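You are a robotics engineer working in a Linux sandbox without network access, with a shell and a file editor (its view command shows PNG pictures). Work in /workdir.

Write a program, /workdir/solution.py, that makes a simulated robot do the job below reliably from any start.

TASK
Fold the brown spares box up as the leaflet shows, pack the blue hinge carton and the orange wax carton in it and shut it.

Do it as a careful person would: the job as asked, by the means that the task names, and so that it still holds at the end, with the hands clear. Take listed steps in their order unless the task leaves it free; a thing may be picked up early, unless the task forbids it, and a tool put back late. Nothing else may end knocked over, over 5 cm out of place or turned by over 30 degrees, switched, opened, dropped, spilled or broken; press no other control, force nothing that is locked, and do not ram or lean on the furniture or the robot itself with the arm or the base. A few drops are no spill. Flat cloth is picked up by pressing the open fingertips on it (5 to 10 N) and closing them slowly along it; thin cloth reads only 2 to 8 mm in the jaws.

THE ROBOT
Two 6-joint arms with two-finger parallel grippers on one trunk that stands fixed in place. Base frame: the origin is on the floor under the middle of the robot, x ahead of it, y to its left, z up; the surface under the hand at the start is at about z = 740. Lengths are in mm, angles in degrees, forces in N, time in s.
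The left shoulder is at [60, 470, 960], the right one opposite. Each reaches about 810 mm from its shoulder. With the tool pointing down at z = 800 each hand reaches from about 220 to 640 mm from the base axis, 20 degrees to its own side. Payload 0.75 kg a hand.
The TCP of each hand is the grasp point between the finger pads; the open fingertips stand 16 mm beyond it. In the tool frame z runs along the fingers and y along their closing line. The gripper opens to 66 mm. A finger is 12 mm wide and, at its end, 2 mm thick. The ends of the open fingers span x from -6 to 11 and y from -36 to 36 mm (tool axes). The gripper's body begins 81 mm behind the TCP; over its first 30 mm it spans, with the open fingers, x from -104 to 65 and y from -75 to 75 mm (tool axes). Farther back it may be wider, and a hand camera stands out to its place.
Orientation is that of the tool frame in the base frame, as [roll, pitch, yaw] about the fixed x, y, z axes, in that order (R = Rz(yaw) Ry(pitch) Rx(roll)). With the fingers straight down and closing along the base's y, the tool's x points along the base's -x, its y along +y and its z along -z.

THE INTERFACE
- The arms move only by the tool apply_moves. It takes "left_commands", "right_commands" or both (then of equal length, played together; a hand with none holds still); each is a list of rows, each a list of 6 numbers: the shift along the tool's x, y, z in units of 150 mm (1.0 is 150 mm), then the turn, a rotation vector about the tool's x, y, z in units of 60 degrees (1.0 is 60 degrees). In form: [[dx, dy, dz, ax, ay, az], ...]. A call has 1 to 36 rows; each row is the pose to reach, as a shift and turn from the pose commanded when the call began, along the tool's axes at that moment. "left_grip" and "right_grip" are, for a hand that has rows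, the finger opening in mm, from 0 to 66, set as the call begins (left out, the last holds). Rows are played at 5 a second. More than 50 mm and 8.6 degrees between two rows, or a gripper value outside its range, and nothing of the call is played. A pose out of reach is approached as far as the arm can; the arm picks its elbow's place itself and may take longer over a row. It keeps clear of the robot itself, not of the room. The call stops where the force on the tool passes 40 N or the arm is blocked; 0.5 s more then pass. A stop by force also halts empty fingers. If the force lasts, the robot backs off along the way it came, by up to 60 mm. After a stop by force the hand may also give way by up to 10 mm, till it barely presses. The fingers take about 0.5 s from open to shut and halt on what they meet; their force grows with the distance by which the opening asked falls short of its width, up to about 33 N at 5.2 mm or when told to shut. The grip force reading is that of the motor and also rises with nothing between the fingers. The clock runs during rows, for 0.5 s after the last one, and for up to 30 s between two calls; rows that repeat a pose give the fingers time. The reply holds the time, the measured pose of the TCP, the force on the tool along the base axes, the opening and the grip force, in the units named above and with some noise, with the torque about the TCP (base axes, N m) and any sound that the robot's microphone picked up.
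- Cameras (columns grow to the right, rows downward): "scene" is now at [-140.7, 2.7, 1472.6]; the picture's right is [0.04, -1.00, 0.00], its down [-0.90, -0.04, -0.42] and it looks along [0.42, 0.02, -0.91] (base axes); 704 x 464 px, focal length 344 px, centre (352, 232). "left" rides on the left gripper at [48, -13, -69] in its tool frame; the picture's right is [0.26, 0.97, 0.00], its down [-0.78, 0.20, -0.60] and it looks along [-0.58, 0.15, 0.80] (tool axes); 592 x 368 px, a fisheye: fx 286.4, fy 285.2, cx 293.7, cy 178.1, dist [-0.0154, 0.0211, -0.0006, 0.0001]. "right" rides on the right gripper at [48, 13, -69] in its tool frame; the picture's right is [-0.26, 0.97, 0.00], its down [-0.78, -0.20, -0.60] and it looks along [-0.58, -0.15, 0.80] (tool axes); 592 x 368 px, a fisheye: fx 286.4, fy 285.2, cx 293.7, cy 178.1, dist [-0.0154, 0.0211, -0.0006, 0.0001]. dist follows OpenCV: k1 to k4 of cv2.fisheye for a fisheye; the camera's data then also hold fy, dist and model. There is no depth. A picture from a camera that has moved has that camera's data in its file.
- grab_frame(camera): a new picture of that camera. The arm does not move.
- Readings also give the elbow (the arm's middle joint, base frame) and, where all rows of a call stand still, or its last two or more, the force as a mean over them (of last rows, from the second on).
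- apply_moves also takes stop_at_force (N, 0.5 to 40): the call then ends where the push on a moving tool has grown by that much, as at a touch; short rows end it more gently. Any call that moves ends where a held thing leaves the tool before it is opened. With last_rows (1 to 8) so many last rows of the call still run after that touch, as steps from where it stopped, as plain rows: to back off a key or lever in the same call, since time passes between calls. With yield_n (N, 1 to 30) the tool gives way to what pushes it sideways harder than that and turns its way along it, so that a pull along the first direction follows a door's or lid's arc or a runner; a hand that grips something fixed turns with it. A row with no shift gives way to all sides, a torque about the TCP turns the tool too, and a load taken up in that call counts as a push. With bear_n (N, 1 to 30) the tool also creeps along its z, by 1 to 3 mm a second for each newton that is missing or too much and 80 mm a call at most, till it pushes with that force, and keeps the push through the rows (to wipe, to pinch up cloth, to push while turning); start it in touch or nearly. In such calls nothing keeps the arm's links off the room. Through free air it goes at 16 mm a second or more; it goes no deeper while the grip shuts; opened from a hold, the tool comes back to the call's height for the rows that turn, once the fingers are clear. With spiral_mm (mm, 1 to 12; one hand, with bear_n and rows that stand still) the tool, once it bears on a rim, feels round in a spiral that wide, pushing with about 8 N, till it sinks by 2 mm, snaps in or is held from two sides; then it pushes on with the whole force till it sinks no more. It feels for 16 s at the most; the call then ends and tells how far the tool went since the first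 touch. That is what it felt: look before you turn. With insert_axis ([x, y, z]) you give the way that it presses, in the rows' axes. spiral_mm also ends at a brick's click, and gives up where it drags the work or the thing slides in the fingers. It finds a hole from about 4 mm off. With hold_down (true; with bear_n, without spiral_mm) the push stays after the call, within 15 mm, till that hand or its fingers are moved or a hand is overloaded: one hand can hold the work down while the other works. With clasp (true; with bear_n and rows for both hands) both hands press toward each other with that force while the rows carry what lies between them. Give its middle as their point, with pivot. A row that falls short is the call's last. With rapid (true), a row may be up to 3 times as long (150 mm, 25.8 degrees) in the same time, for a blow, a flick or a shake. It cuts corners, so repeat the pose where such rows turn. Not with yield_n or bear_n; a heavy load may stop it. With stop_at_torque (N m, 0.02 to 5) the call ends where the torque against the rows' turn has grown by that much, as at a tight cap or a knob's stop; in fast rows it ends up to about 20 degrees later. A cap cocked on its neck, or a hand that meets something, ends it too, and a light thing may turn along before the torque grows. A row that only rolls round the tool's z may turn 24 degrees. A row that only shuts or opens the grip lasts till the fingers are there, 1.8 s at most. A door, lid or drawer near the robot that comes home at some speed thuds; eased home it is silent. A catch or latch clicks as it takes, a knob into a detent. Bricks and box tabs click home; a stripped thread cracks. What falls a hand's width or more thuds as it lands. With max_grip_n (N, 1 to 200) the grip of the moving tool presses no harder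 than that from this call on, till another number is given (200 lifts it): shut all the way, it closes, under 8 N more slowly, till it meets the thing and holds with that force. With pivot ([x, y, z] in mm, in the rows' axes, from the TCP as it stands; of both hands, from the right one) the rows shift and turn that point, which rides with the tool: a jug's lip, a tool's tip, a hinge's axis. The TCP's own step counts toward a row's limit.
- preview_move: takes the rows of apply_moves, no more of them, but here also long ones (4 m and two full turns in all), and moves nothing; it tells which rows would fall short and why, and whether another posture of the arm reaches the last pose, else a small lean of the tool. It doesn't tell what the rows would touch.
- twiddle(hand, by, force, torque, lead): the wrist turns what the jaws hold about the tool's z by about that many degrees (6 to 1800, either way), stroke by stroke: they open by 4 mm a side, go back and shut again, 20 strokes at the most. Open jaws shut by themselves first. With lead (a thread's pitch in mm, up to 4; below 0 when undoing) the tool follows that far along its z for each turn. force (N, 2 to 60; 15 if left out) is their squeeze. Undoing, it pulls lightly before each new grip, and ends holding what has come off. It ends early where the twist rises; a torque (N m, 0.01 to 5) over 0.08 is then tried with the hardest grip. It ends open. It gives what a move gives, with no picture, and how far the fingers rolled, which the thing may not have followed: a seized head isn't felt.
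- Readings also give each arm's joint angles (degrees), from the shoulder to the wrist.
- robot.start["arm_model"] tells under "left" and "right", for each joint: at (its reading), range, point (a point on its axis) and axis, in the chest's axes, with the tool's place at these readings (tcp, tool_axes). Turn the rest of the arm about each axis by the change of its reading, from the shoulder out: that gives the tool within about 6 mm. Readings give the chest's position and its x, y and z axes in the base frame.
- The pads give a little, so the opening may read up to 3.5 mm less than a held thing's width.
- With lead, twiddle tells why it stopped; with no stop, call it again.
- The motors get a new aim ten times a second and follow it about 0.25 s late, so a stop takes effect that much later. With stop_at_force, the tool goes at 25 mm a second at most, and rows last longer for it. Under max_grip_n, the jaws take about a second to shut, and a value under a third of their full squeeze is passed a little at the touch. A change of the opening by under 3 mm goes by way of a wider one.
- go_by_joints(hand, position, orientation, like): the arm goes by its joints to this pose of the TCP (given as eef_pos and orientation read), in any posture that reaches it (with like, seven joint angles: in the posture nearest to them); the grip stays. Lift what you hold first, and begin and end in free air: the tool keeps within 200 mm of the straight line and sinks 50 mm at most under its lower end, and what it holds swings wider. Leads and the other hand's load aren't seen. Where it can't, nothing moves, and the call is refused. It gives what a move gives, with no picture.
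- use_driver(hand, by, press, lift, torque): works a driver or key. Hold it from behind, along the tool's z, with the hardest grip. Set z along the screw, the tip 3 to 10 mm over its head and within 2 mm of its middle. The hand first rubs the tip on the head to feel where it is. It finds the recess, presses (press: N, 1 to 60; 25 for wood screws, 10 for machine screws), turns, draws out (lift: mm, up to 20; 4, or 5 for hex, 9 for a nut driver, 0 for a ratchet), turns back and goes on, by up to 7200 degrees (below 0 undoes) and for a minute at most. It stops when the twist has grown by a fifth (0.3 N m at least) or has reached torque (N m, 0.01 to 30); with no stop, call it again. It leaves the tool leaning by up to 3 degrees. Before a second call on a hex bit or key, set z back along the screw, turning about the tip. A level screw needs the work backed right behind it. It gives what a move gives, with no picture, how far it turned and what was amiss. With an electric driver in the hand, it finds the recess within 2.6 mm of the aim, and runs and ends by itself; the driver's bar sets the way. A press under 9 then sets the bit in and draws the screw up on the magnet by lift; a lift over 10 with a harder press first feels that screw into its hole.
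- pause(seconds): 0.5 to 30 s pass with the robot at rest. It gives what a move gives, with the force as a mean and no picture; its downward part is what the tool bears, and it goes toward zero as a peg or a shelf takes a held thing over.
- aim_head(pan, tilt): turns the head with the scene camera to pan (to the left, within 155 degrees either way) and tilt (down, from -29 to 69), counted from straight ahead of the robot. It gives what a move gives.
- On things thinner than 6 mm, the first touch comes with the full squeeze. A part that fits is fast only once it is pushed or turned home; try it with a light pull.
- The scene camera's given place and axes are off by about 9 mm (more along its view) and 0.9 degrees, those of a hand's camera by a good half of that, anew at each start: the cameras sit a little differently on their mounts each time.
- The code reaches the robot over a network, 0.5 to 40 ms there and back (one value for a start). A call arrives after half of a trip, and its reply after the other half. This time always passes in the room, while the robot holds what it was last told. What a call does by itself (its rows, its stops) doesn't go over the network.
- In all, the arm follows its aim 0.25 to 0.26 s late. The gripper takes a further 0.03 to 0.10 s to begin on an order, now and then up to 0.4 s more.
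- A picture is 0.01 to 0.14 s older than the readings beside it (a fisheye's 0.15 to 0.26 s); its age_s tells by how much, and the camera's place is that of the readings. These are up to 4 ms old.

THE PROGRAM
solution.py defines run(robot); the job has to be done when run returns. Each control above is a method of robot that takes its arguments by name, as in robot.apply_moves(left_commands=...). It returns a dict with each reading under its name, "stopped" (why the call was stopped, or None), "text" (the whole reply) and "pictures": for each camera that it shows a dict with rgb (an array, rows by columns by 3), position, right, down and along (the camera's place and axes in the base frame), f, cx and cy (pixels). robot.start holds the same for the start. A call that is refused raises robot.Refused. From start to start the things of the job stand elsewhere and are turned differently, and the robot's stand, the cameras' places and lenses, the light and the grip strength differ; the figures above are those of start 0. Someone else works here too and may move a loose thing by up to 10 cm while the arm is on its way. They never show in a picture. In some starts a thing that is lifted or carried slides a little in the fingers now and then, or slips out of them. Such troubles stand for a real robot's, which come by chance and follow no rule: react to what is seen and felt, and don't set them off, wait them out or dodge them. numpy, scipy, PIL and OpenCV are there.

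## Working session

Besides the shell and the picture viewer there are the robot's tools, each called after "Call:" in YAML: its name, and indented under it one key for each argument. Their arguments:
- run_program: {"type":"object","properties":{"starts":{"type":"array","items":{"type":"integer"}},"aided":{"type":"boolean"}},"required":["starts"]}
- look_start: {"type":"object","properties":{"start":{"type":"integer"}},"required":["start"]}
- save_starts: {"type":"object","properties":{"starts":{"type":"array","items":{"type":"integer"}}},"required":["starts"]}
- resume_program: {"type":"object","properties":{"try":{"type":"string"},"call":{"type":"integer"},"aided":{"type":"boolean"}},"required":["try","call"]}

Start 0 reads:
t: 0.0
left_eef_pos: [361.4, 209.2, 1040.5]
left_orientation: [179.4, -0.7, 179.9]
left_ft_force: [-0.9, 0.1, 0.0]
left_torque: [-0.01, -0.01, 0.04]
left_grip_width: 65.9
left_finger_force: 0.0
left_joint angles: [40.9, 8.2, 0.0, 83.3, 0.0, 89.4, 40.7]
left_elbow: [137.2, 403.1, 1248.1]
right_eef_pos: [265.3, -114.5, 1064.8]
right_orientation: [-179.3, -0.4, -179.7]
right_ft_force: [0.4, 0.3, -0.4]
right_torque: [0.01, 0.02, 0.0]
right_grip_width: 65.9
right_finger_force: 0.0
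right_joint angles: [60.0, 10.7, 0.0, 75.2, 0.1, 94.9, 59.6]
right_elbow: [117.0, -370.9, 1243.9]
chest position: [0.0, -0.2, 960.1]
chest axes: [[1.0, 0.0, 0.0], [0.0, 1.0, 0.0], [0.0, 0.0, 1.0]]
head pan, tilt: [2.3, 64.9]
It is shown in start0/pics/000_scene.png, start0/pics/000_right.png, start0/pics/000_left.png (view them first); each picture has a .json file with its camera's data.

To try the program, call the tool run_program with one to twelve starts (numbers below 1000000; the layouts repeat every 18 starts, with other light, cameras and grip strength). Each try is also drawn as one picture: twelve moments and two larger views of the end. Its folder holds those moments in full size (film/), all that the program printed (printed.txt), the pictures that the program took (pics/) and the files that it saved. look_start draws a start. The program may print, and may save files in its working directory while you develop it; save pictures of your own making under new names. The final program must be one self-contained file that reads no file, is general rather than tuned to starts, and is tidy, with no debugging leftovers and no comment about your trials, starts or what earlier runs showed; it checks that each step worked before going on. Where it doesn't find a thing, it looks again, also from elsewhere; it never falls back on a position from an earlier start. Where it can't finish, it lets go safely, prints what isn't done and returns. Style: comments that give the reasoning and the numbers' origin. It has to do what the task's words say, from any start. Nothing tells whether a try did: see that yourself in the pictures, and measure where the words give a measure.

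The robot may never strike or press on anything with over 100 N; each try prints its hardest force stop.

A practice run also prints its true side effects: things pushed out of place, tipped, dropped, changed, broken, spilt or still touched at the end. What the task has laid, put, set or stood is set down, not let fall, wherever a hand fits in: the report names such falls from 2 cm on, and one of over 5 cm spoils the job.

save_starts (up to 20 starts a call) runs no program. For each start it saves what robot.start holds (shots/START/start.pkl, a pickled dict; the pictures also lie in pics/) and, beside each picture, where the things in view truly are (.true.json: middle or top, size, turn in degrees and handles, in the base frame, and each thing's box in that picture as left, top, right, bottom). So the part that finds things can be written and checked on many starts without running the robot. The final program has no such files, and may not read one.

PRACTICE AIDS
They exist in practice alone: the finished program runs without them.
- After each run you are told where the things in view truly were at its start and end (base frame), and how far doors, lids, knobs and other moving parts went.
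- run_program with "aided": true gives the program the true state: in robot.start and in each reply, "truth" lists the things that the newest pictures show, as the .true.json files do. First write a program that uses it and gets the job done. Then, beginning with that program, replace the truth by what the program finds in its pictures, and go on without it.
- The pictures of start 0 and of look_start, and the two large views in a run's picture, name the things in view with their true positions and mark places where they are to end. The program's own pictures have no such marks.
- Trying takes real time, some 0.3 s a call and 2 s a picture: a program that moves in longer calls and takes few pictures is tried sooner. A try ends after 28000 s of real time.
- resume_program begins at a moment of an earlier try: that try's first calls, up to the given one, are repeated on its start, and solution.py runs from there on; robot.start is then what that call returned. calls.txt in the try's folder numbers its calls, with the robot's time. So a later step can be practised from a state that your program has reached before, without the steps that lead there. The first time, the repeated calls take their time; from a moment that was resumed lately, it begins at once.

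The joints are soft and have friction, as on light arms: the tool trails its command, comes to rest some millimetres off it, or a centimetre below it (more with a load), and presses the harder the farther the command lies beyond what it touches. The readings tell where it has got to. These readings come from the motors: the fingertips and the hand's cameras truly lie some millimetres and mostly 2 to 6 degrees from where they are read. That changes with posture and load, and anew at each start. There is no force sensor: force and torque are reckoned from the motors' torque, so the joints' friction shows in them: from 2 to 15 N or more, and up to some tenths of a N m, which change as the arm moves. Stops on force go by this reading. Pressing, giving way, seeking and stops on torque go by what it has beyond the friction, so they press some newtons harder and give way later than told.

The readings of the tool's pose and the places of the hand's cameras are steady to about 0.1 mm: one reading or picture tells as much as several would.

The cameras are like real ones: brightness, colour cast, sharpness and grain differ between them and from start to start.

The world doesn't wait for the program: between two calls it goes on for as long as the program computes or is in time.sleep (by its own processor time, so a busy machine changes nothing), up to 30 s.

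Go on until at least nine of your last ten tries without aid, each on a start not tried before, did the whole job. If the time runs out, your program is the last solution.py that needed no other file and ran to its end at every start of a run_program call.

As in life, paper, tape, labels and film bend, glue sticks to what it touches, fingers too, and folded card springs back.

```bash
cd /workdir; ls -laR . | head -50; cat start0/pics/*.json; nproc; python3 -c "import numpy, scipy, cv2; print(numpy.__version__, scipy.__version__, cv2.__version__)"
```

```text
.:
total 16
drwxr-xr-x  4 agent agent 4096 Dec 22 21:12 .
drwxr-xr-x 22 root  root  4096 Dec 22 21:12 ..
drwxr-xr-x  2 agent agent 4096 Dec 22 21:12 pics
drwxr-xr-x  3 agent agent 4096 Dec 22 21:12 start0

./pics:
total 8
drwxr-xr-x 2 agent agent 4096 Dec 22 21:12 .
drwxr-xr-x 4 agent agent 4096 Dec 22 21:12 ..

./start0:
total 12
drwxr-xr-x 3 agent agent 4096 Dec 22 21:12 .
drwxr-xr-x 4 agent agent 4096 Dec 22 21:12 ..
drwxr-xr-x 2 agent agent 4096 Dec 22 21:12 pics

./start0/pics:
total 1068
drwxr-xr-x 2 agent agent   4096 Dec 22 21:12 .
drwxr-xr-x 3 agent agent   4096 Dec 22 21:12 ..
-rw-r--r-- 1 agent agent    272 Jan  1  1970 000_left.json
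-rw-r--r-- 1 agent agent 293532 Jan  1  1970 000_left.png
-rw-r--r-- 1 agent agent    276 Jan  1  1970 000_right.json
-rw-r--r-- 1 agent agent 302994 Jan  1  1970 000_right.png
-rw-r--r-- 1 agent agent    195 Jan  1  1970 000_scene.json
-rw-r--r-- 1 agent agent 474192 Jan  1  1970 000_scene.png
{"position": [314.0, 196.9, 1110.6], "right": [-0.2545, 0.967, 0.0134], "down": [0.7824, 0.1978, 0.5906], "along": [0.5684, 0.1608, -0.8069], "f": 286.4, "cx": 293.7, "cy": 178.1, "fy": 285.2, "dist": [-0.0154, 0.0211, -0.0006, 0.0001], "model": "fisheye", "age_s": 0.187}{"position": [218.1, -100.7, 1134.1], "right": [0.2489, 0.9684, -0.0132], "down": [0.7806, -0.1925, 0.5948], "along": [0.5734, -0.1583, -0.8038], "f": 286.4, "cx": 293.7, "cy": 178.1, "fy": 285.2, "dist": [-0.0154, 0.0211, -0.0006, 0.0001], "model": "fisheye", "age_s": 0.183}{"position": [-140.7, 2.7, 1472.6], "right": [0.0396, -0.9992, 0.0], "down": [-0.9045, -0.0358, -0.4249], "along": [0.4246, 0.0168, -0.9052], "f": 344.0, "cx": 352.0, "cy": 232.0, "age_s": 0.093}2
2.3.5 1.16.1 4.12.0
```

View /workdir/start0/pics/000_scene.png

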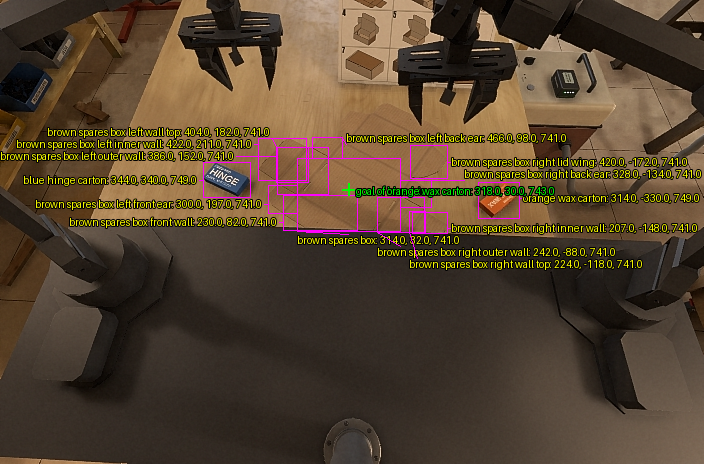

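View /workdir/start0/pics/000_right.png

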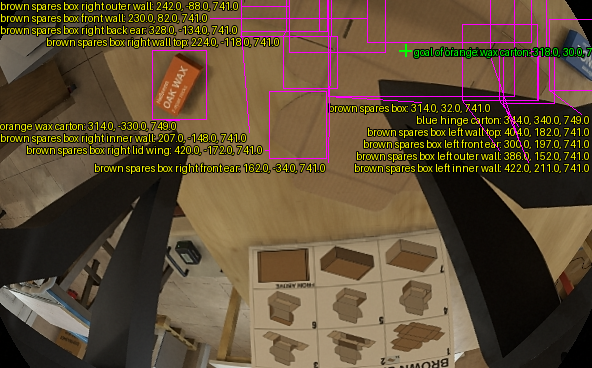

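View /workdir/start0/pics/000_left.png

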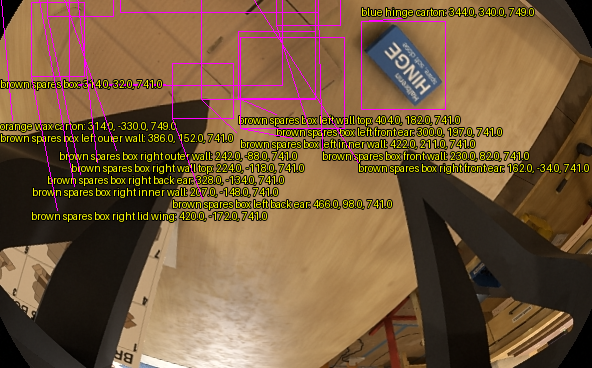

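Call:
save_starts:
  starts: [0,1,2,3,4,5,6,7,8,9,10,11,12,13,14,15,16,17]

```text
shots/0: start.pkl, pics/000_scene.true.json, pics/000_right.true.json, pics/000_left.true.json
shots/1: start.pkl, pics/000_scene.true.json, pics/000_right.true.json, pics/000_left.true.json
shots/2: start.pkl, pics/000_scene.true.json, pics/000_right.true.json, pics/000_left.true.json
shots/3: start.pkl, pics/000_scene.true.json, pics/000_right.true.json, pics/000_left.true.json
shots/4: start.pkl, pics/000_scene.true.json, pics/000_right.true.json, pics/000_left.true.json
shots/5: start.pkl, pics/000_scene.true.json, pics/000_right.true.json, pics/000_left.true.json
shots/6: start.pkl, pics/000_scene.true.json, pics/000_right.true.json, pics/000_left.true.json
shots/7: start.pkl, pics/000_scene.true.json, pics/000_right.true.json, pics/000_left.true.json
shots/8: start.pkl, pics/000_scene.true.json, pics/000_right.true.json, pics/000_left.true.json
shots/9: start.pkl, pics/000_scene.true.json, pics/000_right.true.json, pics/000_left.true.json
shots/10: start.pkl, pics/000_scene.true.json, pics/000_right.true.json, pics/000_left.true.json
shots/11: start.pkl, pics/000_scene.true.json, pics/000_right.true.json, pics/000_left.true.json
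shots/12: start.pkl, pics/000_scene.true.json, pics/000_right.true.json, pics/000_left.true.json
shots/13: start.pkl, pics/000_scene.true.json, pics/000_right.true.json, pics/000_left.true.json
shots/14: start.pkl, pics/000_scene.true.json, pics/000_right.true.json, pics/000_left.true.json
shots/15: start.pkl, pics/000_scene.true.json, pics/000_right.true.json, pics/000_left.true.json
shots/16: start.pkl, pics/000_scene.true.json, pics/000_right.true.json, pics/000_left.true.json
shots/17: start.pkl, pics/000_scene.true.json, pics/000_right.true.json, pics/000_left.true.json
```

Call:
look_start:
  start: 1

```text
t: 0.0
left_eef_pos: [473.3, 340.9, 986.7]
left_orientation: [179.9, -0.8, 179.9]
left_ft_force: [0.6, 0.2, -0.1]
left_torque: [-0.01, -0.04, 0.0]
left_grip_width: 65.9
left_finger_force: 0.0
left_joint angles: [17.3, 15.9, 0.0, 82.9, 0.1, 82.1, 17.1]
left_elbow: [193.1, 428.9, 1232.3]
right_eef_pos: [335.4, -109.7, 1034.5]
right_orientation: [-179.3, -0.6, -179.8]
right_ft_force: [0.3, -0.3, -0.6]
right_torque: [-0.05, 0.01, 0.02]
right_grip_width: 65.9
right_finger_force: 0.0
right_joint angles: [52.6, 19.7, 0.0, 68.0, 0.0, 93.2, 52.4]
right_elbow: [155.1, -344.7, 1222.0]
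chest position: [-0.1, 0.0, 960.1]
chest axes: [[1.0, -0.0004, 0.0], [0.0004, 1.0, 0.0], [0.0, 0.0, 1.0]]
head pan, tilt: [12.1, 65.4]
pictures: runs/002_start1/pics/000_scene.png, runs/002_start1/pics/000_right.png, runs/002_start1/pics/000_left.png
```

```bash
cd /workdir; ls shots/0 shots/0/pics; python3 -c "
import json
for c in ['scene']:
    d=json.load(open(f'shots/0/pics/000_{c}.true.json'))
    print(type(d))
    for x in (d if isinstance(d,list) else d.items()): print(x)
import pickle
s=pickle.load(open('shots/0/start.pkl','rb'))
for k,v in s.items():
    if k!='pictures': print(k,':',v)
"
```

```text
shots/0:
pics
start.pkl

shots/0/pics:
000_left.json
000_left.png
000_left.true.json
000_right.json
000_right.png
000_right.true.json
000_scene.json
000_scene.png
000_scene.true.json
<class 'dict'>
('time_s', 0.0)
('things', [{'name': 'brown spares box', 'centre': [314.0, 32.0, 741.0], 'size': [216.0, 133.0, 3.0], 'yaw': -121.0, 'tilt': 0, 'foot_top_z': [740.0, 743.0], 'box': [297, 158, 400, 231]}, {'name': 'blue hinge carton', 'centre': [344.0, 340.0, 749.0], 'size': [100.0, 52.0, 19.0], 'yaw': -114.0, 'tilt': 0, 'foot_top_z': [740.0, 759.0], 'box': [203, 162, 250, 197]}, {'name': 'brown spares box inside', 'top': [318.0, 30.0, 743.0], 'size': [172.0, 106.0], 'yaw': -121.0}, {'name': 'orange wax carton', 'centre': [314.0, -330.0, 749.0], 'size': [90.0, 45.0, 18.0], 'yaw': 132.0, 'tilt': 0, 'foot_top_z': [740.0, 758.0], 'box': [478, 182, 519, 218]}, {'name': 'brown spares box left wall top', 'centre': [404.0, 182.0, 741.0], 'moves': 'turns', 'axis': [0.86, -0.51, 0.0], 'pivot': [402.0, 179.0, 741.0], 'now': 0.0, 'shut_open': [90.0, 0.0], 'box': [276, 147, 308, 182]}, {'name': 'brown spares box left front ear', 'centre': [300.0, 197.0, 741.0], 'handles': [[316.0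, 216.0, 741.0]], 'moves': 'turns', 'axis': [0.86, -0.51, 0.0], 'pivot': [283.0, 172.0, 741.0], 'now': -0.0, 'shut_open': [90.0, 0.0], 'box': [268, 185, 297, 213]}, {'name': 'brown spares box left outer wall', 'centre': [386.0, 152.0, 741.0], 'moves': 'turns', 'axis': [0.86, -0.51, 0.0], 'pivot': [370.0, 125.0, 741.0], 'now': 0.0, 'shut_open': [90.0, 0.0], 'box': [277, 147, 328, 194]}, {'name': 'brown spares box left inner wall', 'centre': [422.0, 211.0, 741.0], 'handles': [[434.0, 231.0, 741.0]], 'moves': 'turns', 'axis': [0.86, -0.51, 0.0], 'pivot': [406.0, 184.0, 741.0], 'now': 0.0, 'shut_open': [90.0, 0.0], 'box': [258, 138, 306, 180]}, {'name': 'brown spares box right outer wall', 'centre': [242.0, -88.0, 741.0], 'moves': 'turns', 'axis': [-0.86, 0.51, 0.0], 'pivot': [258.0, -61.0, 741.0], 'now': 0.0, 'shut_open': [90.0, 0.0], 'box': [377, 197, 424, 232]}, {'name': 'brown spares box right wall top', 'centre': [224.0, -118.0, 741.0], 'moves': 'turns', 'axis': [-0.86, 0.51, 0.0], 'pivot': [226.0, -115.0, 741.0], 'now': 0.0, 'shut_open': [90.0, 0.0], 'box': [409, 211, 425, 232]}, {'name': 'brown spares box right back ear', 'centre': [328.0, -134.0, 741.0], 'handles': [[312.0, -153.0, 741.0]], 'moves': 'turns', 'axis': [-0.86, 0.51, 0.0], 'pivot': [345.0, -109.0, 741.0], 'now': 0.0, 'shut_open': [90.0, 0.0], 'box': [400, 180, 431, 207]}, {'name': 'brown spares box right inner wall', 'centre': [207.0, -148.0, 741.0], 'handles': [[195.0, -168.0, 741.0]], 'moves': 'turns', 'axis': [-0.86, 0.51, 0.0], 'pivot': [223.0, -121.0, 741.0], 'now': 0.0, 'shut_open': [90.0, 0.0], 'box': [412, 212, 447, 233]}, {'name': 'brown spares box left back ear', 'centre': [466.0, 98.0, 741.0], 'handles': [[476.0, 121.0, 741.0]], 'moves': 'turns', 'axis': [0.86, -0.51, 0.0], 'pivot': [453.0, 71.0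, 741.0], 'now': 0.0, 'shut_open': [90.0, 0.0], 'box': [312, 137, 342, 158]}, {'name': 'brown spares box front wall', 'centre': [230.0, 82.0, 741.0], 'moves': 'turns', 'axis': [0.51, 0.86, 0.0], 'pivot': [257.0, 66.0, 741.0], 'now': 0.0, 'shut_open': [90.0, 0.0], 'box': [283, 195, 357, 230]}, {'name': 'brown spares box right front ear', 'centre': [162.0, -34.0, 741.0], 'handles': [[153.0, -57.0, 741.0]], 'moves': 'turns', 'axis': [-0.86, 0.51, 0.0], 'pivot': [175.0, -8.0, 741.0], 'now': -0.0, 'shut_open': [90.0, 0.0]}, {'name': 'brown spares box right lid wing', 'centre': [420.0, -172.0, 741.0], 'handles': [[421.0, -199.0, 741.0]], 'moves': 'turns', 'axis': [-0.86, 0.51, 0.0], 'pivot': [430.0, -151.0, 741.0], 'now': 0.0, 'shut_open': [90.0, 0.0], 'box': [410, 145, 447, 178]}])
stopped : None
text : t: 0.0
left_eef_pos: [361.4, 209.2, 1040.5]
left_orientation: [179.4, -0.7, 179.9]
left_ft_force: [-0.9, 0.1, 0.0]
left_torque: [-0.01, -0.01, 0.04]
left_grip_width: 65.9
left_finger_force: 0.0
left_joint angles: [40.9, 8.2, 0.0, 83.3, 0.0, 89.4, 40.7]
left_elbow: [137.2, 403.1, 1248.1]
right_eef_pos: [265.3, -114.5, 1064.8]
right_orientation: [-179.3, -0.4, -179.7]
right_ft_force: [0.4, 0.3, -0.4]
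right_torque: [0.01, 0.02, 0.0]
right_grip_width: 65.9
right_finger_force: 0.0
right_joint angles: [60.0, 10.7, 0.0, 75.2, 0.1, 94.9, 59.6]
right_elbow: [117.0, -370.9, 1243.9]
chest position: [0.0, -0.2, 960.1]
chest axes: [[1.0, 0.0, 0.0], [0.0, 1.0, 0.0], [0.0, 0.0, 1.0]]
head pan, tilt: [2.3, 64.9]
t : 0.0
left_eef_pos : [361.4, 209.2, 1040.5]
left_orientation : [179.4, -0.7, 179.9]
left_ft_force : [-0.9, 0.1, 0.0]
left_torque : [-0.01, -0.01, 0.04]
left_grip_width : 65.9
left_finger_force : 0.0
left_joint angles : [40.9, 8.2, 0.0, 83.3, 0.0, 89.4, 40.7]
left_elbow : [137.2, 403.1, 1248.1]
right_eef_pos : [265.3, -114.5, 1064.8]
right_orientation : [-179.3, -0.4, -179.7]
right_ft_force : [0.4, 0.3, -0.4]
right_torque : [0.01, 0.02, 0.0]
right_grip_width : 65.9
right_finger_force : 0.0
right_joint angles : [60.0, 10.7, 0.0, 75.2, 0.1, 94.9, 59.6]
right_elbow : [117.0, -370.9, 1243.9]
chest position : [0.0, -0.2, 960.1]
chest axes : [[1.0, 0.0, 0.0], [0.0, 1.0, 0.0], [0.0, 0.0, 1.0]]
head pan, tilt : [2.3, 64.9]
arm_model : {'left': {'at': [40.86, 8.24, 0.0, 83.29, 0.01, 89.45, 40.66], 'range': [[-175.0, 175.0], [-104.0, 70.0], [0.0, 0.0], [2.0, 178.0], [-175.0, 175.0], [-105.0, 126.0], [-175.0, 175.0]], 'point': [[60.0, 470.0, -48.0], [60.0, 470.0, 0.0], [60.0, 470.0, 0.0], [137.1, 403.3, 288.4], [288.3, 272.5, 283.0], [363.9, 207.1, 280.3], [362.5, 208.3, 175.6]], 'axis': [[0.0, 0.0, -1.0], [0.6542, 0.7563, 0.0], [0.0, 0.0, 0.0], [0.6542, 0.7563, 0.0], [-0.756, 0.654, 0.0268], [0.6542, 0.7563, -0.0002], [0.0131, -0.0111, 0.9999]], 'slides': [False, False, False, False, False, False, False], 'tcp': [361.4, 209.3, 80.6], 'tool_axes': [[-0.9999, 0.0026, 0.0123], [0.0027, 0.9999, 0.0111], [-0.0123, 0.0111, -0.9999]]}, 'right': {'at': [60.0, 10.74, 0.0, 75.25, 0.06, 94.85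, 59.62], 'range': [[-175.0, 175.0], [-104.0, 70.0], [0.0, 0.0], [2.0, 178.0], [-175.0, 175.0], [-105.0, 126.0], [-175.0, 175.0]], 'point': [[60.0, -470.0, -48.1], [60.0, -470.0, 0.0], [60.0, -470.0, 0.0], [117.2, -370.9, 283.6], [217.0, -198.1, 297.6], [266.9, -111.8, 304.6], [266.0, -113.0, 199.9]], 'axis': [[0.0, 0.0, 1.0], [-0.866, 0.5, 0.0], [0.0, 0.0, 0.0], [-0.866, 0.5, 0.0], [0.4988, 0.8639, 0.07], [-0.866, 0.5, 0.0011], [-0.0083, -0.0122, -0.9999]], 'slides': [False, False, False, False, False, False, False], 'tcp': [265.3, -114.2, 104.9], 'tool_axes': [[-1.0, -0.0059, 0.0076], [-0.0059, 0.9999, -0.0122], [-0.0075, -0.0122, -0.9999]]}}
```

```bash
cd /workdir; mkdir -p v; python3 -c "
import cv2, numpy as np
ims=[cv2.imread(f'shots/{i}/pics/000_scene.png')[:300,50:650] for i in range(18)]
for k in range(2):
    m=np.vstack([np.hstack(ims[k*9+r*3:k*9+r*3+3]) for r in range(3)])
    cv2.imwrite(f'v/all{k}.png',m)
"
```

```text
(no output)
```

View /workdir/v/all0.png

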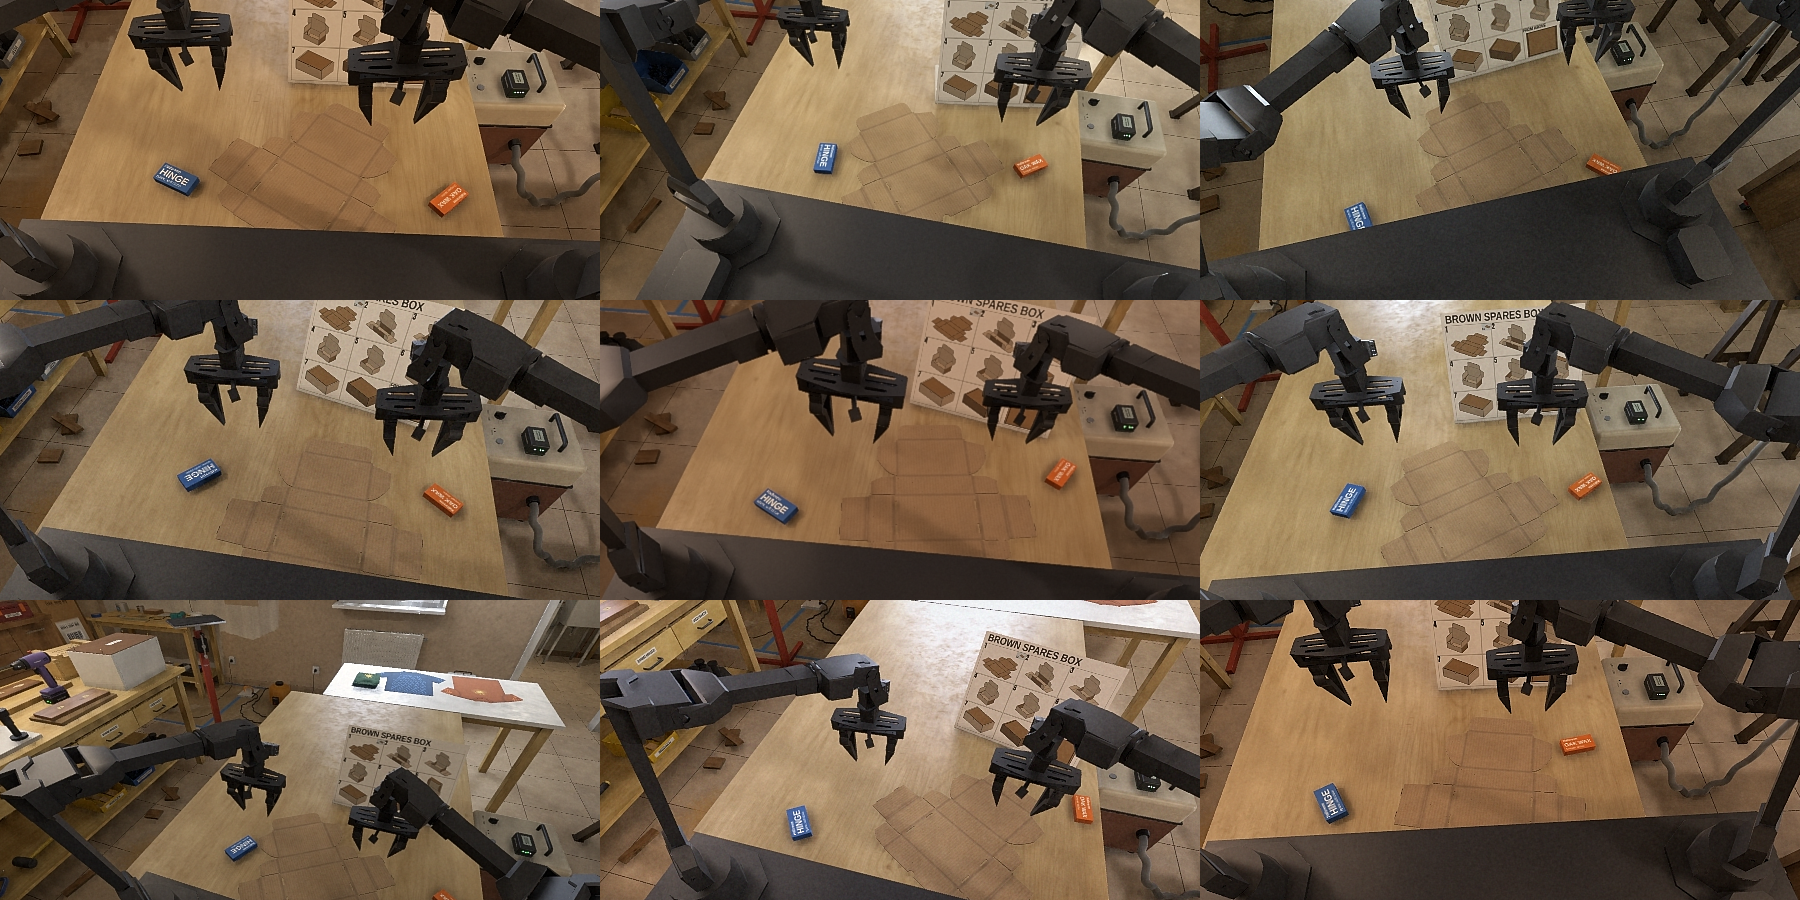

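```bash
cd /workdir; cat > tab.py <<'E'
import json,pickle,numpy as np
for i in range(18):
    T={}
    for c in ['scene','left','right']:
        for x in json.load(open(f'shots/{i}/pics/000_{c}.true.json'))['things']: T[x['name']]=x
    s=pickle.load(open(f'shots/{i}/start.pkl','rb'))
    o=f'{i:2d} '
    for n in ['brown spares box','blue hinge carton','orange wax carton']:
        x=T.get(n)
        o+= f"{x['centre']} {x['size']} {x['yaw']} {x['foot_top_z']}| " if x else 'none | '
    print(o, s['head pan, tilt'], s['chest position'])
    print('     ',[ (n,T[n].get('centre'),T[n].get('size'),T[n].get('yaw')) for n in T if not n.startswith(('brown','blue h','orange w'))])
allT={}
for i in range(18):
    T={}
    for c in ['scene','left','right']:
        for x in json.load(open(f'shots/{i}/pics/000_{c}.true.json'))['things']: T[x['name']]=x
    if 'brown spares box' not in T: continue
    b=T['brown spares box']; c=np.array(b['centre']); a=np.radians(b['yaw']+90)
    R=np.array([[np.cos(a),-np.sin(a),0],[np.sin(a),np.cos(a),0],[0,0,1]])
    for n,x in T.items():
        if n.startswith('brown') and 'pivot' in x:
            allT.setdefault(n,[]).append(np.r_[R.T@(np.array(x['centre'])-c),R.T@(np.array(x['pivot'])-c),R.T@np.array(x['axis']), R.T@(np.array(x['handles'][0])-c) if 'handles' in x else [0,0,0], x['shut_open'],x['now']])
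np.set_printoptions(precision=1,suppress=True,linewidth=200)
for n,v in sorted(allT.items()): print(f'{n[17:]:20s}',len(v),np.mean(v,0), np.std(v,0).max().round(1))
E
python3 tab.py
```

```text
 0 [314.0, 32.0, 741.0] [216.0, 133.0, 3.0] -121.0 [740.0, 743.0]| [344.0, 340.0, 749.0] [100.0, 52.0, 19.0] -114.0 [740.0, 759.0]| [314.0, -330.0, 749.0] [90.0, 45.0, 18.0] 132.0 [740.0, 758.0]|  [2.3, 64.9] [0.0, -0.2, 960.1]
      []
 1 [342.0, 55.0, 741.0] [216.0, 133.0, 3.0] -52.0 [740.0, 743.0]| [361.0, 361.0, 749.0] [100.0, 52.0, 19.0] -173.0 [740.0, 759.0]| [458.0, -244.0, 749.0] [90.0, 45.0, 18.0] -54.0 [740.0, 758.0]|  [12.1, 65.4] [-0.1, 0.0, 960.1]
      []
 2 [301.0, -116.0, 741.0] [216.0, 133.0, 3.0] -73.0 [740.0, 743.0]| [240.0, 282.0, 749.0] [100.0, 52.0, 19.0] -167.0 [740.0, 759.0]| [247.0, -415.0, 749.0] [90.0, 45.0, 18.0] 42.0 [740.0, 758.0]|  [-13.3, 68.4] [0.2, -0.1, 960.0]
      []
 3 [304.0, 30.0, 741.0] [216.0, 133.0, 3.0] -93.0 [740.0, 743.0]| [433.0, 365.0, 749.0] [100.0, 52.0, 19.0] 136.0 [740.0, 759.0]| [458.0, -264.0, 749.0] [90.0, 45.0, 18.0] 51.0 [740.0, 758.0]|  [9.3, 59.2] [-0.1, -0.1, 960.1]
      []
 4 [323.0, -35.0, 741.0] [216.0, 133.0, 3.0] -83.0 [740.0, 743.0]| [309.0, 369.0, 749.0] [100.0, 52.0, 19.0] -119.0 [740.0, 759.0]| [487.0, -360.0, 749.0] [90.0, 45.0, 18.0] 146.0 [740.0, 758.0]|  [5.7, 60.6] [-0.1, -0.0, 960.0]
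      []
 5 [327.0, 47.0, 741.0] [216.0, 133.0, 3.0] -65.0 [740.0, 743.0]| [431.0, 392.0, 749.0] [100.0, 52.0, 19.0] -19.0 [740.0, 759.0]| [425.0, -275.0, 749.0] [90.0, 45.0, 18.0] 124.0 [740.0, 758.0]|  [-5.2, 59.4] [0.1, 0.2, 960.0]
      []
 6 [348.0, 142.0, 741.0] [216.0, 133.0, 3.0] -58.0 [740.0, 743.0]| [398.0, 430.0, 749.0] [100.0, 52.0, 19.0] 151.0 [740.0, 759.0]| [399.0, -249.0, 749.0] [90.0, 45.0, 18.0] 51.0 [740.0, 758.0]|  [20.1, 47.7] [-0.0, -0.4, 960.0]
      []
 7 [357.0, 13.0, 741.0] [216.0, 133.0, 3.0] -123.0 [740.0, 743.0]| [319.0, 422.0, 749.0] [100.0, 52.0, 19.0] 35.0 [740.0, 759.0]| [579.0, -344.0, 749.0] [90.0, 45.0, 18.0] -177.0 [740.0, 758.0]|  [14.6, 56.2] [-0.1, 0.0, 960.0]
      []
 8 [266.0, -6.0, 741.0] [216.0, 133.0, 3.0] -99.0 [740.0, 743.0]| [310.0, 402.0, 749.0] [100.0, 52.0, 19.0] 28.0 [740.0, 759.0]| [461.0, -260.0, 749.0] [90.0, 45.0, 18.0] -80.0 [740.0, 758.0]|  [-3.9, 64.4] [0.0, 0.1, 960.1]
      []
 9 [317.0, 32.0, 741.0] [216.0, 133.0, 3.0] -120.0 [740.0, 743.0]| [416.0, 393.0, 749.0] [100.0, 52.0, 19.0] 44.0 [740.0, 759.0]| [350.0, -379.0, 749.0] [90.0, 45.0, 18.0] 29.0 [740.0, 758.0]|  [6.7, 51.5] [0.1, -0.1, 959.9]
      []
10 [300.0, 29.0, 741.0] [216.0, 133.0, 3.0] -96.0 [740.0, 743.0]| [343.0, 354.0, 749.0] [100.0, 52.0, 19.0] 82.0 [740.0, 759.0]| [306.0, -318.0, 749.0] [90.0, 45.0, 18.0] 164.0 [740.0, 758.0]|  [4.8, 49.2] [-0.0, 0.0, 960.1]
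      []
11 [358.0, 20.0, 741.0] [216.0, 133.0, 3.0] -63.0 [740.0, 743.0]| [368.0, 291.0, 749.0] [100.0, 52.0, 19.0] 166.0 [740.0, 759.0]| [398.0, -280.0, 749.0] [90.0, 45.0, 18.0] 38.0 [740.0, 758.0]|  [3.4, 66.8] [-0.1, -0.0, 959.9]
      []
12 [341.0, 122.0, 741.0] [216.0, 133.0, 3.0] -89.0 [740.0, 743.0]| [498.0, 336.0, 749.0] [100.0, 52.0, 19.0] 79.0 [740.0, 759.0]| [380.0, -221.0, 749.0] [90.0, 45.0, 18.0] -162.0 [740.0, 758.0]|  [6.3, 58.4] [0.1, -0.0, 960.1]
      []
13 [324.0, 65.0, 741.0] [216.0, 133.0, 3.0] -71.0 [740.0, 743.0]| [284.0, 465.0, 749.0] [100.0, 52.0, 19.0] 26.0 [740.0, 759.0]| [300.0, -294.0, 749.0] [90.0, 45.0, 18.0] -122.0 [740.0, 758.0]|  [5.4, 61.2] [-0.0, 0.0, 960.0]
      []
14 [295.0, 38.0, 741.0] [216.0, 133.0, 3.0] -115.0 [740.0, 743.0]| [473.0, 330.0, 749.0] [100.0, 52.0, 19.0] 97.0 [740.0, 759.0]| [275.0, -303.0, 749.0] [90.0, 45.0, 18.0] -147.0 [740.0, 758.0]|  [14.7, 50.9] [-0.0, -0.1, 960.1]
      []
15 [292.0, 29.0, 741.0] [216.0, 133.0, 3.0] -96.0 [740.0, 743.0]| [303.0, 360.0, 749.0] [100.0, 52.0, 19.0] -152.0 [740.0, 759.0]| [298.0, -305.0, 749.0] [90.0, 45.0, 18.0] -57.0 [740.0, 758.0]|  [-4.4, 49.3] [0.1, 0.0, 960.0]
      []
16 [320.0, -149.0, 741.0] [216.0, 133.0, 3.0] -121.0 [740.0, 743.0]| [265.0, 294.0, 749.0] [100.0, 52.0, 19.0] -10.0 [740.0, 759.0]| [408.0, -461.0, 749.0] [90.0, 45.0, 18.0] -1.0 [740.0, 758.0]|  [6.7, 66.3] [-0.1, 0.0, 960.0]
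      []
17 [322.0, -34.0, 741.0] [216.0, 133.0, 3.0] -116.0 [740.0, 743.0]| [385.0, 331.0, 749.0] [100.0, 52.0, 19.0] -161.0 [740.0, 759.0]| [401.0, -324.0, 749.0] [90.0, 45.0, 18.0] -158.0 [740.0, 758.0]|  [6.4, 50.4] [0.1, 0.1, 960.0]
      []
back wall            17 [98.3 -0.1  0.  66.6  0.   0.   0.  -1.   0.   0.   0.   0.  90.   0.   0. ] 0.7
front wall           12 [-97.7   0.    0.  -66.5   0.2   0.   -0.    1.    0.    0.    0.    0.   90.    0.    0. ] 0.5
left back ear        16 [ 96.7 134.8   0.   98.8 104.9   0.    1.    0.    0.   92.7 159.5   0.   90.    0.    0. ] 0.8
left front ear       10 [-96.8 134.8   0.  -98.7 104.9   0.    1.    0.    0.  -92.6 159.3   0.   90.    0.    0. ] 0.9
left inner wall      17 [  0.1 209.2   0.    0.1 178.1   0.    1.    0.    0.    0.2 232.4   0.   90.    0.    0. ] 1.2
left lid wing        8 [195.8 121.1   0.  192.5  97.7   0.    1.    0.    0.  210.  143.5   0.   90.    0.    0. ] 1.0
left outer wall      17 [  0.2 140.    0.    0.1 108.4   0.    1.    0.    0.    0.    0.    0.   90.    0.    0. ] 0.7
left wall top        17 [  0.1 174.9   0.   -0.  171.2   0.    1.    0.    0.    0.    0.    0.   90.    0.    0. ] 0.9
lid                  9 [194.7   0.    0.  129.8  -0.1   0.    0.   -1.    0.    0.    0.    0.   90.    0.    0. ] 0.7
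right back ear       15 [  96.7 -134.9    0.    98.8 -105.     0.    -1.    -0.     0.    92.9 -159.5    0.    90.     0.     0. ] 1.0
right front ear      13 [ -96.6 -134.9    0.   -98.6 -105.     0.    -1.    -0.     0.   -92.6 -159.4    0.    90.     0.     0. ] 0.9
right inner wall     16 [   0.2 -209.2    0.     0.2 -178.     0.    -1.    -0.     0.     0.2 -232.4    0.    90.     0.     0. ] 1.2
right lid wing       11 [ 195.9 -120.9    0.   192.7  -97.5    0.    -1.     0.     0.   210.3 -143.2    0.    90.     0.     0. ] 0.8
right outer wall     18 [   0.1 -139.9    0.     0.2 -108.2    0.    -1.    -0.     0.     0.     0.     0.    90.     0.     0. ] 0.8
right wall top       18 [   0.2 -174.8    0.     0.1 -171.3    0.    -1.    -0.     0.     0.     0.     0.    90.     0.     0. ] 1.0
tuck flap            2 [287.4   0.3   0.  259.    0.2   0.    0.   -1.    0.  307.4  -0.1   0.   90.    0.    0. ] 0.5
```

View /workdir/v/all1.png

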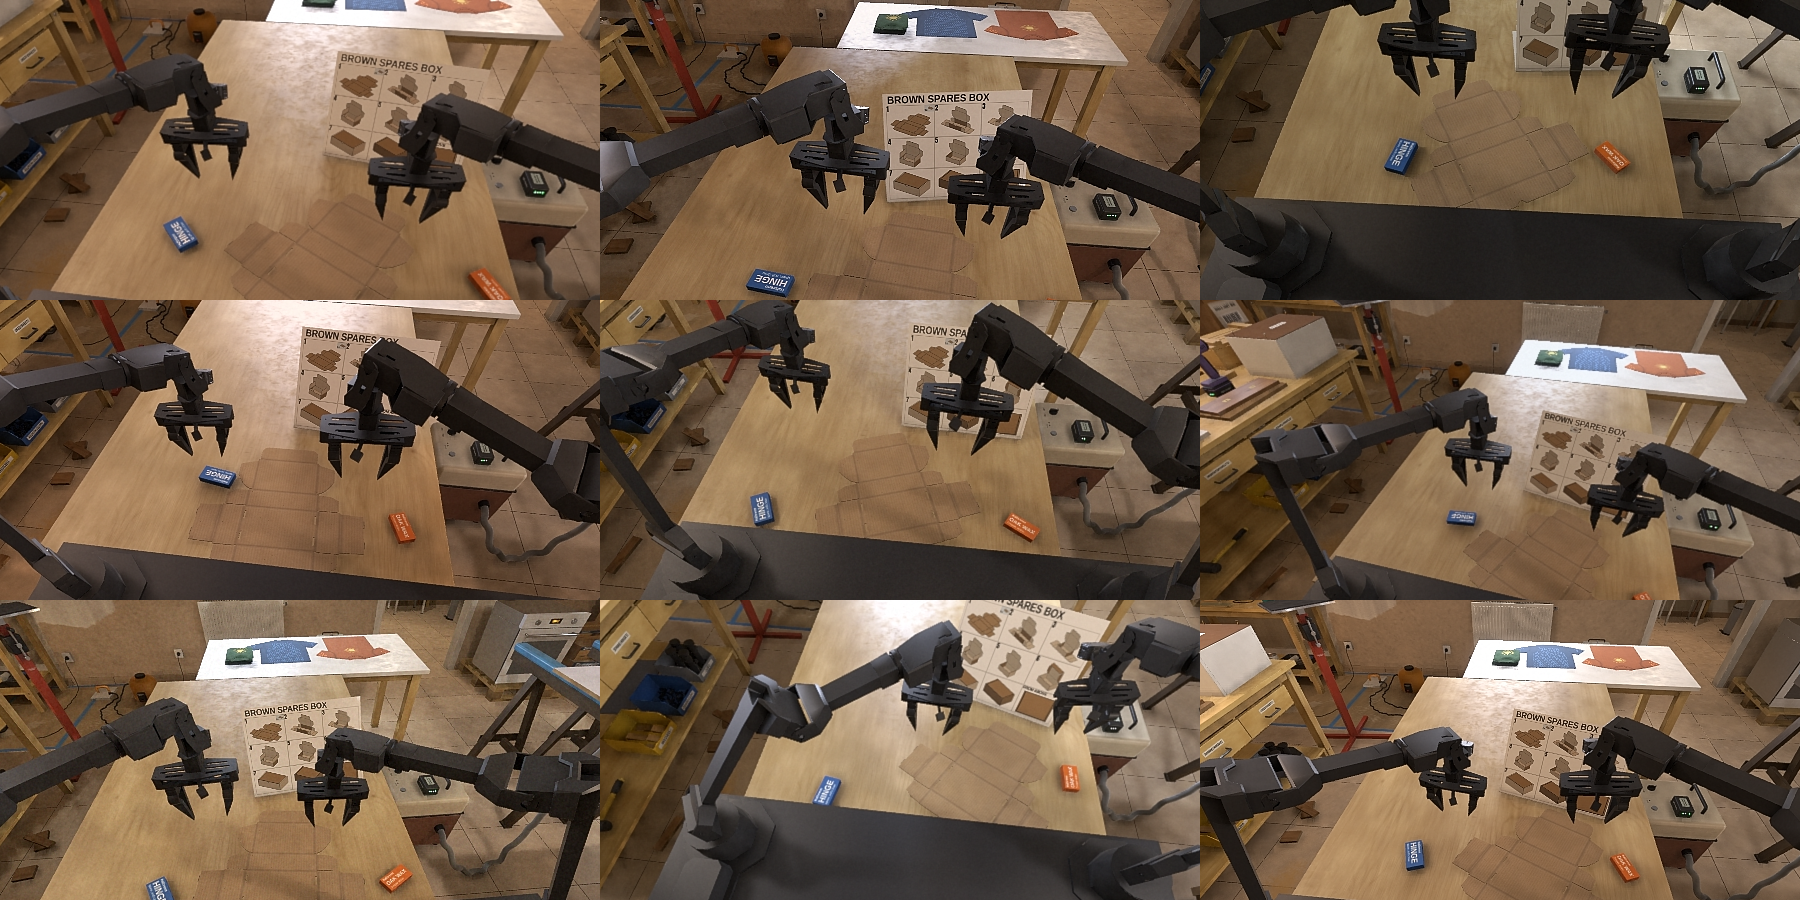

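```bash
cd /workdir; cat > lib0.py <<'E'
import numpy as np, cv2, time, pickle
from scipy.spatial.transform import Rotation as Rot
np.set_printoptions(precision=1, suppress=True, linewidth=200)
DOWN = np.array([[-1.,0,0],[0,1,0],[0,0,-1]])
def rot(axis, deg):
    axis = np.array({'x':[1,0,0],'y':[0,1,0],'z':[0,0,1]}[axis] if isinstance(axis,str) else axis, float)
    return Rot.from_rotvec(axis/np.linalg.norm(axis)*np.radians(deg)).as_matrix()
def rpy(o): return Rot.from_euler('xyz', o, degrees=True).as_matrix()
class Bot:
    def __init__(s, robot):
        s.r = robot; s.last = robot.start
        s.cmd = {h: s.pose(h) for h in ('left','right')}
    def pose(s,h): return np.array(s.last[h+'_eef_pos'],float), rpy(s.last[h+'_orientation'])
    def line(s, a, b, step=40, turn=8):
        rv = Rot.from_matrix(a[1].T@b[1]).as_rotvec()
        n = max(1,int(np.ceil(max(np.linalg.norm(b[0]-a[0])/step, np.degrees(np.linalg.norm(rv))/turn))))
        return [(a[0]+(b[0]-a[0])*k/n, a[1]@Rot.from_rotvec(rv*k/n).as_matrix()) for k in range(1,n+1)]
    def play(s, paths, grip={}, **kw):
        n = max(len(p) for p in paths.values())
        paths = {h: p+[p[-1]]*(n-len(p)) for h,p in paths.items()}
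        for i in range(0,n,36):
            args = dict(kw)
            for h,p in paths.items():
                p0,R0 = s.cmd[h]
                args[h+'_commands'] = [[float(v) for v in np.r_[R0.T@(q-p0)/150, np.degrees(Rot.from_matrix(R0.T@R).as_rotvec())/60]] for q,R in p[i:i+36]]
                if h in grip: args[h+'_grip']=grip[h]
            s.last = s.r.apply_moves(**args)
            for h,p in paths.items():
                s.cmd[h] = p[i:i+36][-1]
            if s.last['stopped']:
                print('STOP', s.last['stopped'])
                for h in paths: s.cmd[h]=s.pose(h)
                break
        return s.last
    def go(s, grip={}, step=40, **goals):
        kw = {k:goals.pop(k) for k in list(goals) if k not in ('left','right')}
        r = s.play({h: s.line(s.cmd[h], (np.array(g[0],float),g[1]),step) for h,g in goals.items()}, grip, **kw)
        for h in goals: s.show(h)
        return r
    def show(s,h):
        p,R = s.pose(h); c=s.cmd[h]
        print(f"t{s.last['t']:.1f} {h} p",p,'err',p-c[0],'rerr',np.degrees(Rot.from_matrix(R@c[1].T).as_rotvec()),'F',s.last[h+'_ft_force'],'w',s.last[h+'_grip_width'],'q',s.last[h+'_joint angles'])
E
cat > e1.py <<'E'
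def run(robot):
    b = Bot(robot)
    print([m for m in dir(robot) if not m.startswith('_')])
    r=b.go(left=([330,400,1040],DOWN), right=([330,-400,1040],DOWN))
    print(r['text']); print(r.keys(), r['pictures'].keys())
    r=robot.aim_head(pan=-10,tilt=40); print(r['text'], r['pictures'].keys())
    r=robot.grab_frame(camera='scene'); print(r['text'], r.keys())
    robot.aim_head(pan=0,tilt=55)
    r=robot.grab_frame(camera='scene')
    for t in r.get('truth',[]): print(t)
    b.go(right=([560,-170,950],rot('y',-25)@DOWN))
    robot.grab_frame(camera='right')
    b.go(right=([660,-170,960],rot('y',-25)@DOWN))
    robot.grab_frame(camera='right')
    b.go(right=([330,-400,1040],DOWN))
    b.go(left=([280,100,900],rot('y',25)@DOWN))
    robot.grab_frame(camera='left')
    b.go(left=([280,100,900],DOWN),grip={'left':0})
    robot.grab_frame(camera='left')
    robot.grab_frame(camera='scene')
E
cat lib0.py e1.py > solution.py
```

```text
(no output)
```

Call:
run_program:
  starts: [0]
  aided: true

```text
start 0: the program ran to its end; ended at 15 s after 15 calls; force stops 0; side effects: none; picture: runs/003_start0/film.png
truly, at the start (base frame, mm): brown spares box middle [314.0, 32.0, 741.0], turned -121.0 degrees; blue hinge carton middle [344.0, 340.0, 749.0], turned -114.0 degrees; brown spares box inside top [318.0, 30.0, 743.0], turned -121.0 degrees; orange wax carton middle [314.0, -330.0, 749.0], turned 132.0 degrees; brown spares box left wall top middle [404.0, 182.0, 741.0], turned to 0.0 degrees (shut 90.0, open 0.0); brown spares box left front ear middle [300.0, 197.0, 741.0], turned to -0.0 degrees (shut 90.0, open 0.0); brown spares box left outer wall middle [386.0, 152.0, 741.0], turned to 0.0 degrees (shut 90.0, open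 0.0); brown spares box left inner wall middle [422.0, 211.0, 741.0], turned to 0.0 degrees (shut 90.0, open 0.0); brown spares box right outer wall middle [242.0, -88.0, 741.0], turned to 0.0 degrees (shut 90.0, open 0.0); brown spares box right wall top middle [224.0, -118.0, 741.0], turned to 0.0 degrees (shut 90.0, open 0.0); brown spares box right back ear middle [328.0, -134.0, 741.0], turned to 0.0 degrees (shut 90.0, open 0.0); brown spares box right inner wall middle [207.0, -148.0, 741.0], turned to 0.0 degrees (shut 90.0, open 0.0); brown spares box left back ear middle [466.0, 98.0, 741.0], turned to 0.0 degrees (shut 90.0, open 0.0); brown spares box front wall middle [230.0, 82.0, 741.0], turned to 0.0 degrees (shut 90.0, open 0.0); brown spares box right front ear middle [162.0, -34.0, 741.0], turned to -0.0 degrees (shut 90.0, open 0.0); brown spares box right lid wing middle [420.0, -172.0, 741.0], turned to 0.0 degrees (shut 90.0, open 0.0)
truly, at the end (base frame, mm): brown spares box middle [314.0, 32.0, 741.0], turned -121.0 degrees; blue hinge carton middle [344.0, 340.0, 749.0], turned -114.0 degrees; brown spares box inside top [318.0, 30.0, 743.0], turned -121.0 degrees; orange wax carton middle [314.0, -330.0, 749.0], turned 132.0 degrees; brown spares box front wall middle [230.0, 82.0, 741.0], turned to 0.0 degrees (shut 90.0, open 0.0); brown spares box left front ear middle [300.0, 197.0, 741.0], turned to -0.0 degrees (shut 90.0, open 0.0); brown spares box left outer wall middle [386.0, 152.0, 741.0], turned to 0.0 degrees (shut 90.0, open 0.0); brown spares box left wall top middle [404.0, 182.0, 741.0], turned to 0.0 degrees (shut 90.0, open 0.0); brown spares box back wall middle [398.0, -19.0, 741.0], turned to -0.0 degrees (shut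 90.0, open 0.0); brown spares box right front ear middle [162.0, -34.0, 741.0], turned to -0.0 degrees (shut 90.0, open 0.0); brown spares box left inner wall middle [422.0, 211.0, 741.0], turned to 0.0 degrees (shut 90.0, open 0.0); brown spares box right outer wall middle [242.0, -88.0, 741.0], turned to 0.0 degrees (shut 90.0, open 0.0); brown spares box left back ear middle [466.0, 98.0, 741.0], turned to 0.0 degrees (shut 90.0, open 0.0); brown spares box right wall top middle [224.0, -118.0, 741.0], turned to 0.0 degrees (shut 90.0, open 0.0); brown spares box right back ear middle [328.0, -134.0, 741.0], turned to 0.0 degrees (shut 90.0, open 0.0); brown spares box right inner wall middle [207.0, -148.0, 741.0], turned to 0.0 degrees (shut 90.0, open 0.0)
truly, parts that move: brown spares box left wall top turns from 90 (shut) to 0 (open) degrees: 0 at the start, 0 to 0 on the way, 0 at the end; brown spares box left front ear turns from 90 (shut) to 0 (open) degrees: -0 at the start, -0 to -0 on the way, -0 at the end; brown spares box left outer wall turns from 90 (shut) to 0 (open) degrees: 0 at the start, 0 to 0 on the way, 0 at the end; brown spares box left inner wall turns from 90 (shut) to 0 (open) degrees: 0 at the start, 0 to 0 on the way, 0 at the end; brown spares box right outer wall turns from 90 (shut) to 0 (open) degrees: 0 at the start, 0 to 0 on the way, 0 at the end; brown spares box right wall top turns from 90 (shut) to 0 (open) degrees: 0 at the start, 0 to 0 on the way, 0 at the end; brown spares box right back ear turns from 90 (shut) to 0 (open) degrees: 0 at the start, 0 to 0 on the way, 0 at the end; brown spares box right inner wall turns from 90 (shut) to 0 (open) degrees: 0 at the start, 0 to 0 on the way, 0 at the end
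02.0, 179.0, 741.0], 'now': 0.0, 'shut_open': [90.0, 0.0]}
{'name': 'brown spares box right lid wing', 'centre': [420.0, -172.0, 741.0], 'handles': [[421.0, -199.0, 741.0]], 'moves': 'turns', 'axis': [-0.86, 0.51, 0.0], 'pivot': [430.0, -151.0, 741.0], 'now': 0.0, 'shut_open': [90.0, 0.0]}
{'name': 'brown spares box left outer wall', 'centre': [386.0, 152.0, 741.0], 'moves': 'turns', 'axis': [0.86, -0.51, 0.0], 'pivot': [370.0, 125.0, 741.0], 'now': 0.0, 'shut_open': [90.0, 0.0]}
{'name': 'brown spares box right back ear', 'centre': [328.0, -134.0, 741.0], 'handles': [[312.0, -153.0, 741.0]], 'moves': 'turns', 'axis': [-0.86, 0.51, 0.0], 'pivot': [345.0, -109.0, 741.0], 'now': 0.0, 'shut_open': [90.0, 0.0]}
{'name': 'brown spares box right inner wall', 'centre': [207.0, -148.0, 741.0], 'handles': [[195.0, -168.0, 741.0]], 'moves': 'turns', 'axis': [-0.86, 0.51, 0.0], 'pivot': [223.0, -121.0, 741.0], 'now': 0.0, 'shut_open': [90.0, 0.0]}
{'name': 'brown spares box right wall top', 'centre': [224.0, -118.0, 741.0], 'moves': 'turns', 'axis': [-0.86, 0.51, 0.0], 'pivot': [226.0, -115.0, 741.0], 'now': 0.0, 'shut_open': [90.0, 0.0]}
{'name': 'brown spares box right outer wall', 'centre': [242.0, -88.0, 741.0], 'moves': 'turns', 'axis': [-0.86, 0.51, 0.0], 'pivot': [258.0, -61.0, 741.0], 'now': 0.0, 'shut_open': [90.0, 0.0]}
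{'name': 'brown spares box left back ear', 'centre': [466.0, 98.0, 741.0], 'handles': [[476.0, 121.0, 741.0]], 'moves': 'turns', 'axis': [0.86, -0.51, 0.0], 'pivot': [453.0, 71.0, 741.0], 'now': 0.0, 'shut_open': [90.0, 0.0]}
{'name': 'brown spares box front wall', 'centre': [230.0, 82.0, 741.0], 'moves': 'turns', 'axis': [0.51, 0.86, 0.0], 'pivot': [257.0, 66.0, 741.0], 'now': 0.0, 'shut_open': [90.0, 0.0]}
t7.1 right p [ 555.9 -170.3  947.9] err [-4.1 -0.3 -2.1] rerr [0.4 0.9 0.4] F [-13.6, -10.2, -3.1] w 65.9 q [35.7, 33.2, 0.0, 65.9, -15.2, 61.5, 40.4]
t8.5 right p [ 638.1 -169.5  959.9] err [-21.9   0.5  -0.1] rerr [0.5 0.2 0.1] F [-9.9, -5.3, -0.6] w 65.9 q [31.1, 59.2, 0.0, 15.5, -12.1, 83.7, 30.2]
t11.4 right p [ 310.7 -398.4 1036.9] err [-19.3   1.6  -3.1] rerr [ 0.6 -0.2 -0.1] F [9.9, 2.5, 3.7] w 65.9 q [15.5, -18.6, 0.0, 113.7, 0.5, 84.6, 15.6]
t14.0 left p [280.3 102.8 900.6] err [0.3 2.8 0.6] rerr [ 0.2 -0.4 -0.2] F [-9.7, 11.1, -1.3] w 65.9 q [50.5, 29.1, 0.0, 82.5, 18.7, 85.0, 45.9]
t15.4 left p [280.7  99.6 894.4] err [ 0.7 -0.4 -5.6] rerr [ 1.   0.5 -0.2] F [9.1, -13.7, -1.6] w 0.0 q [59.2, 20.8, 0.0, 93.8, 0.0, 66.5, 59.0]
```

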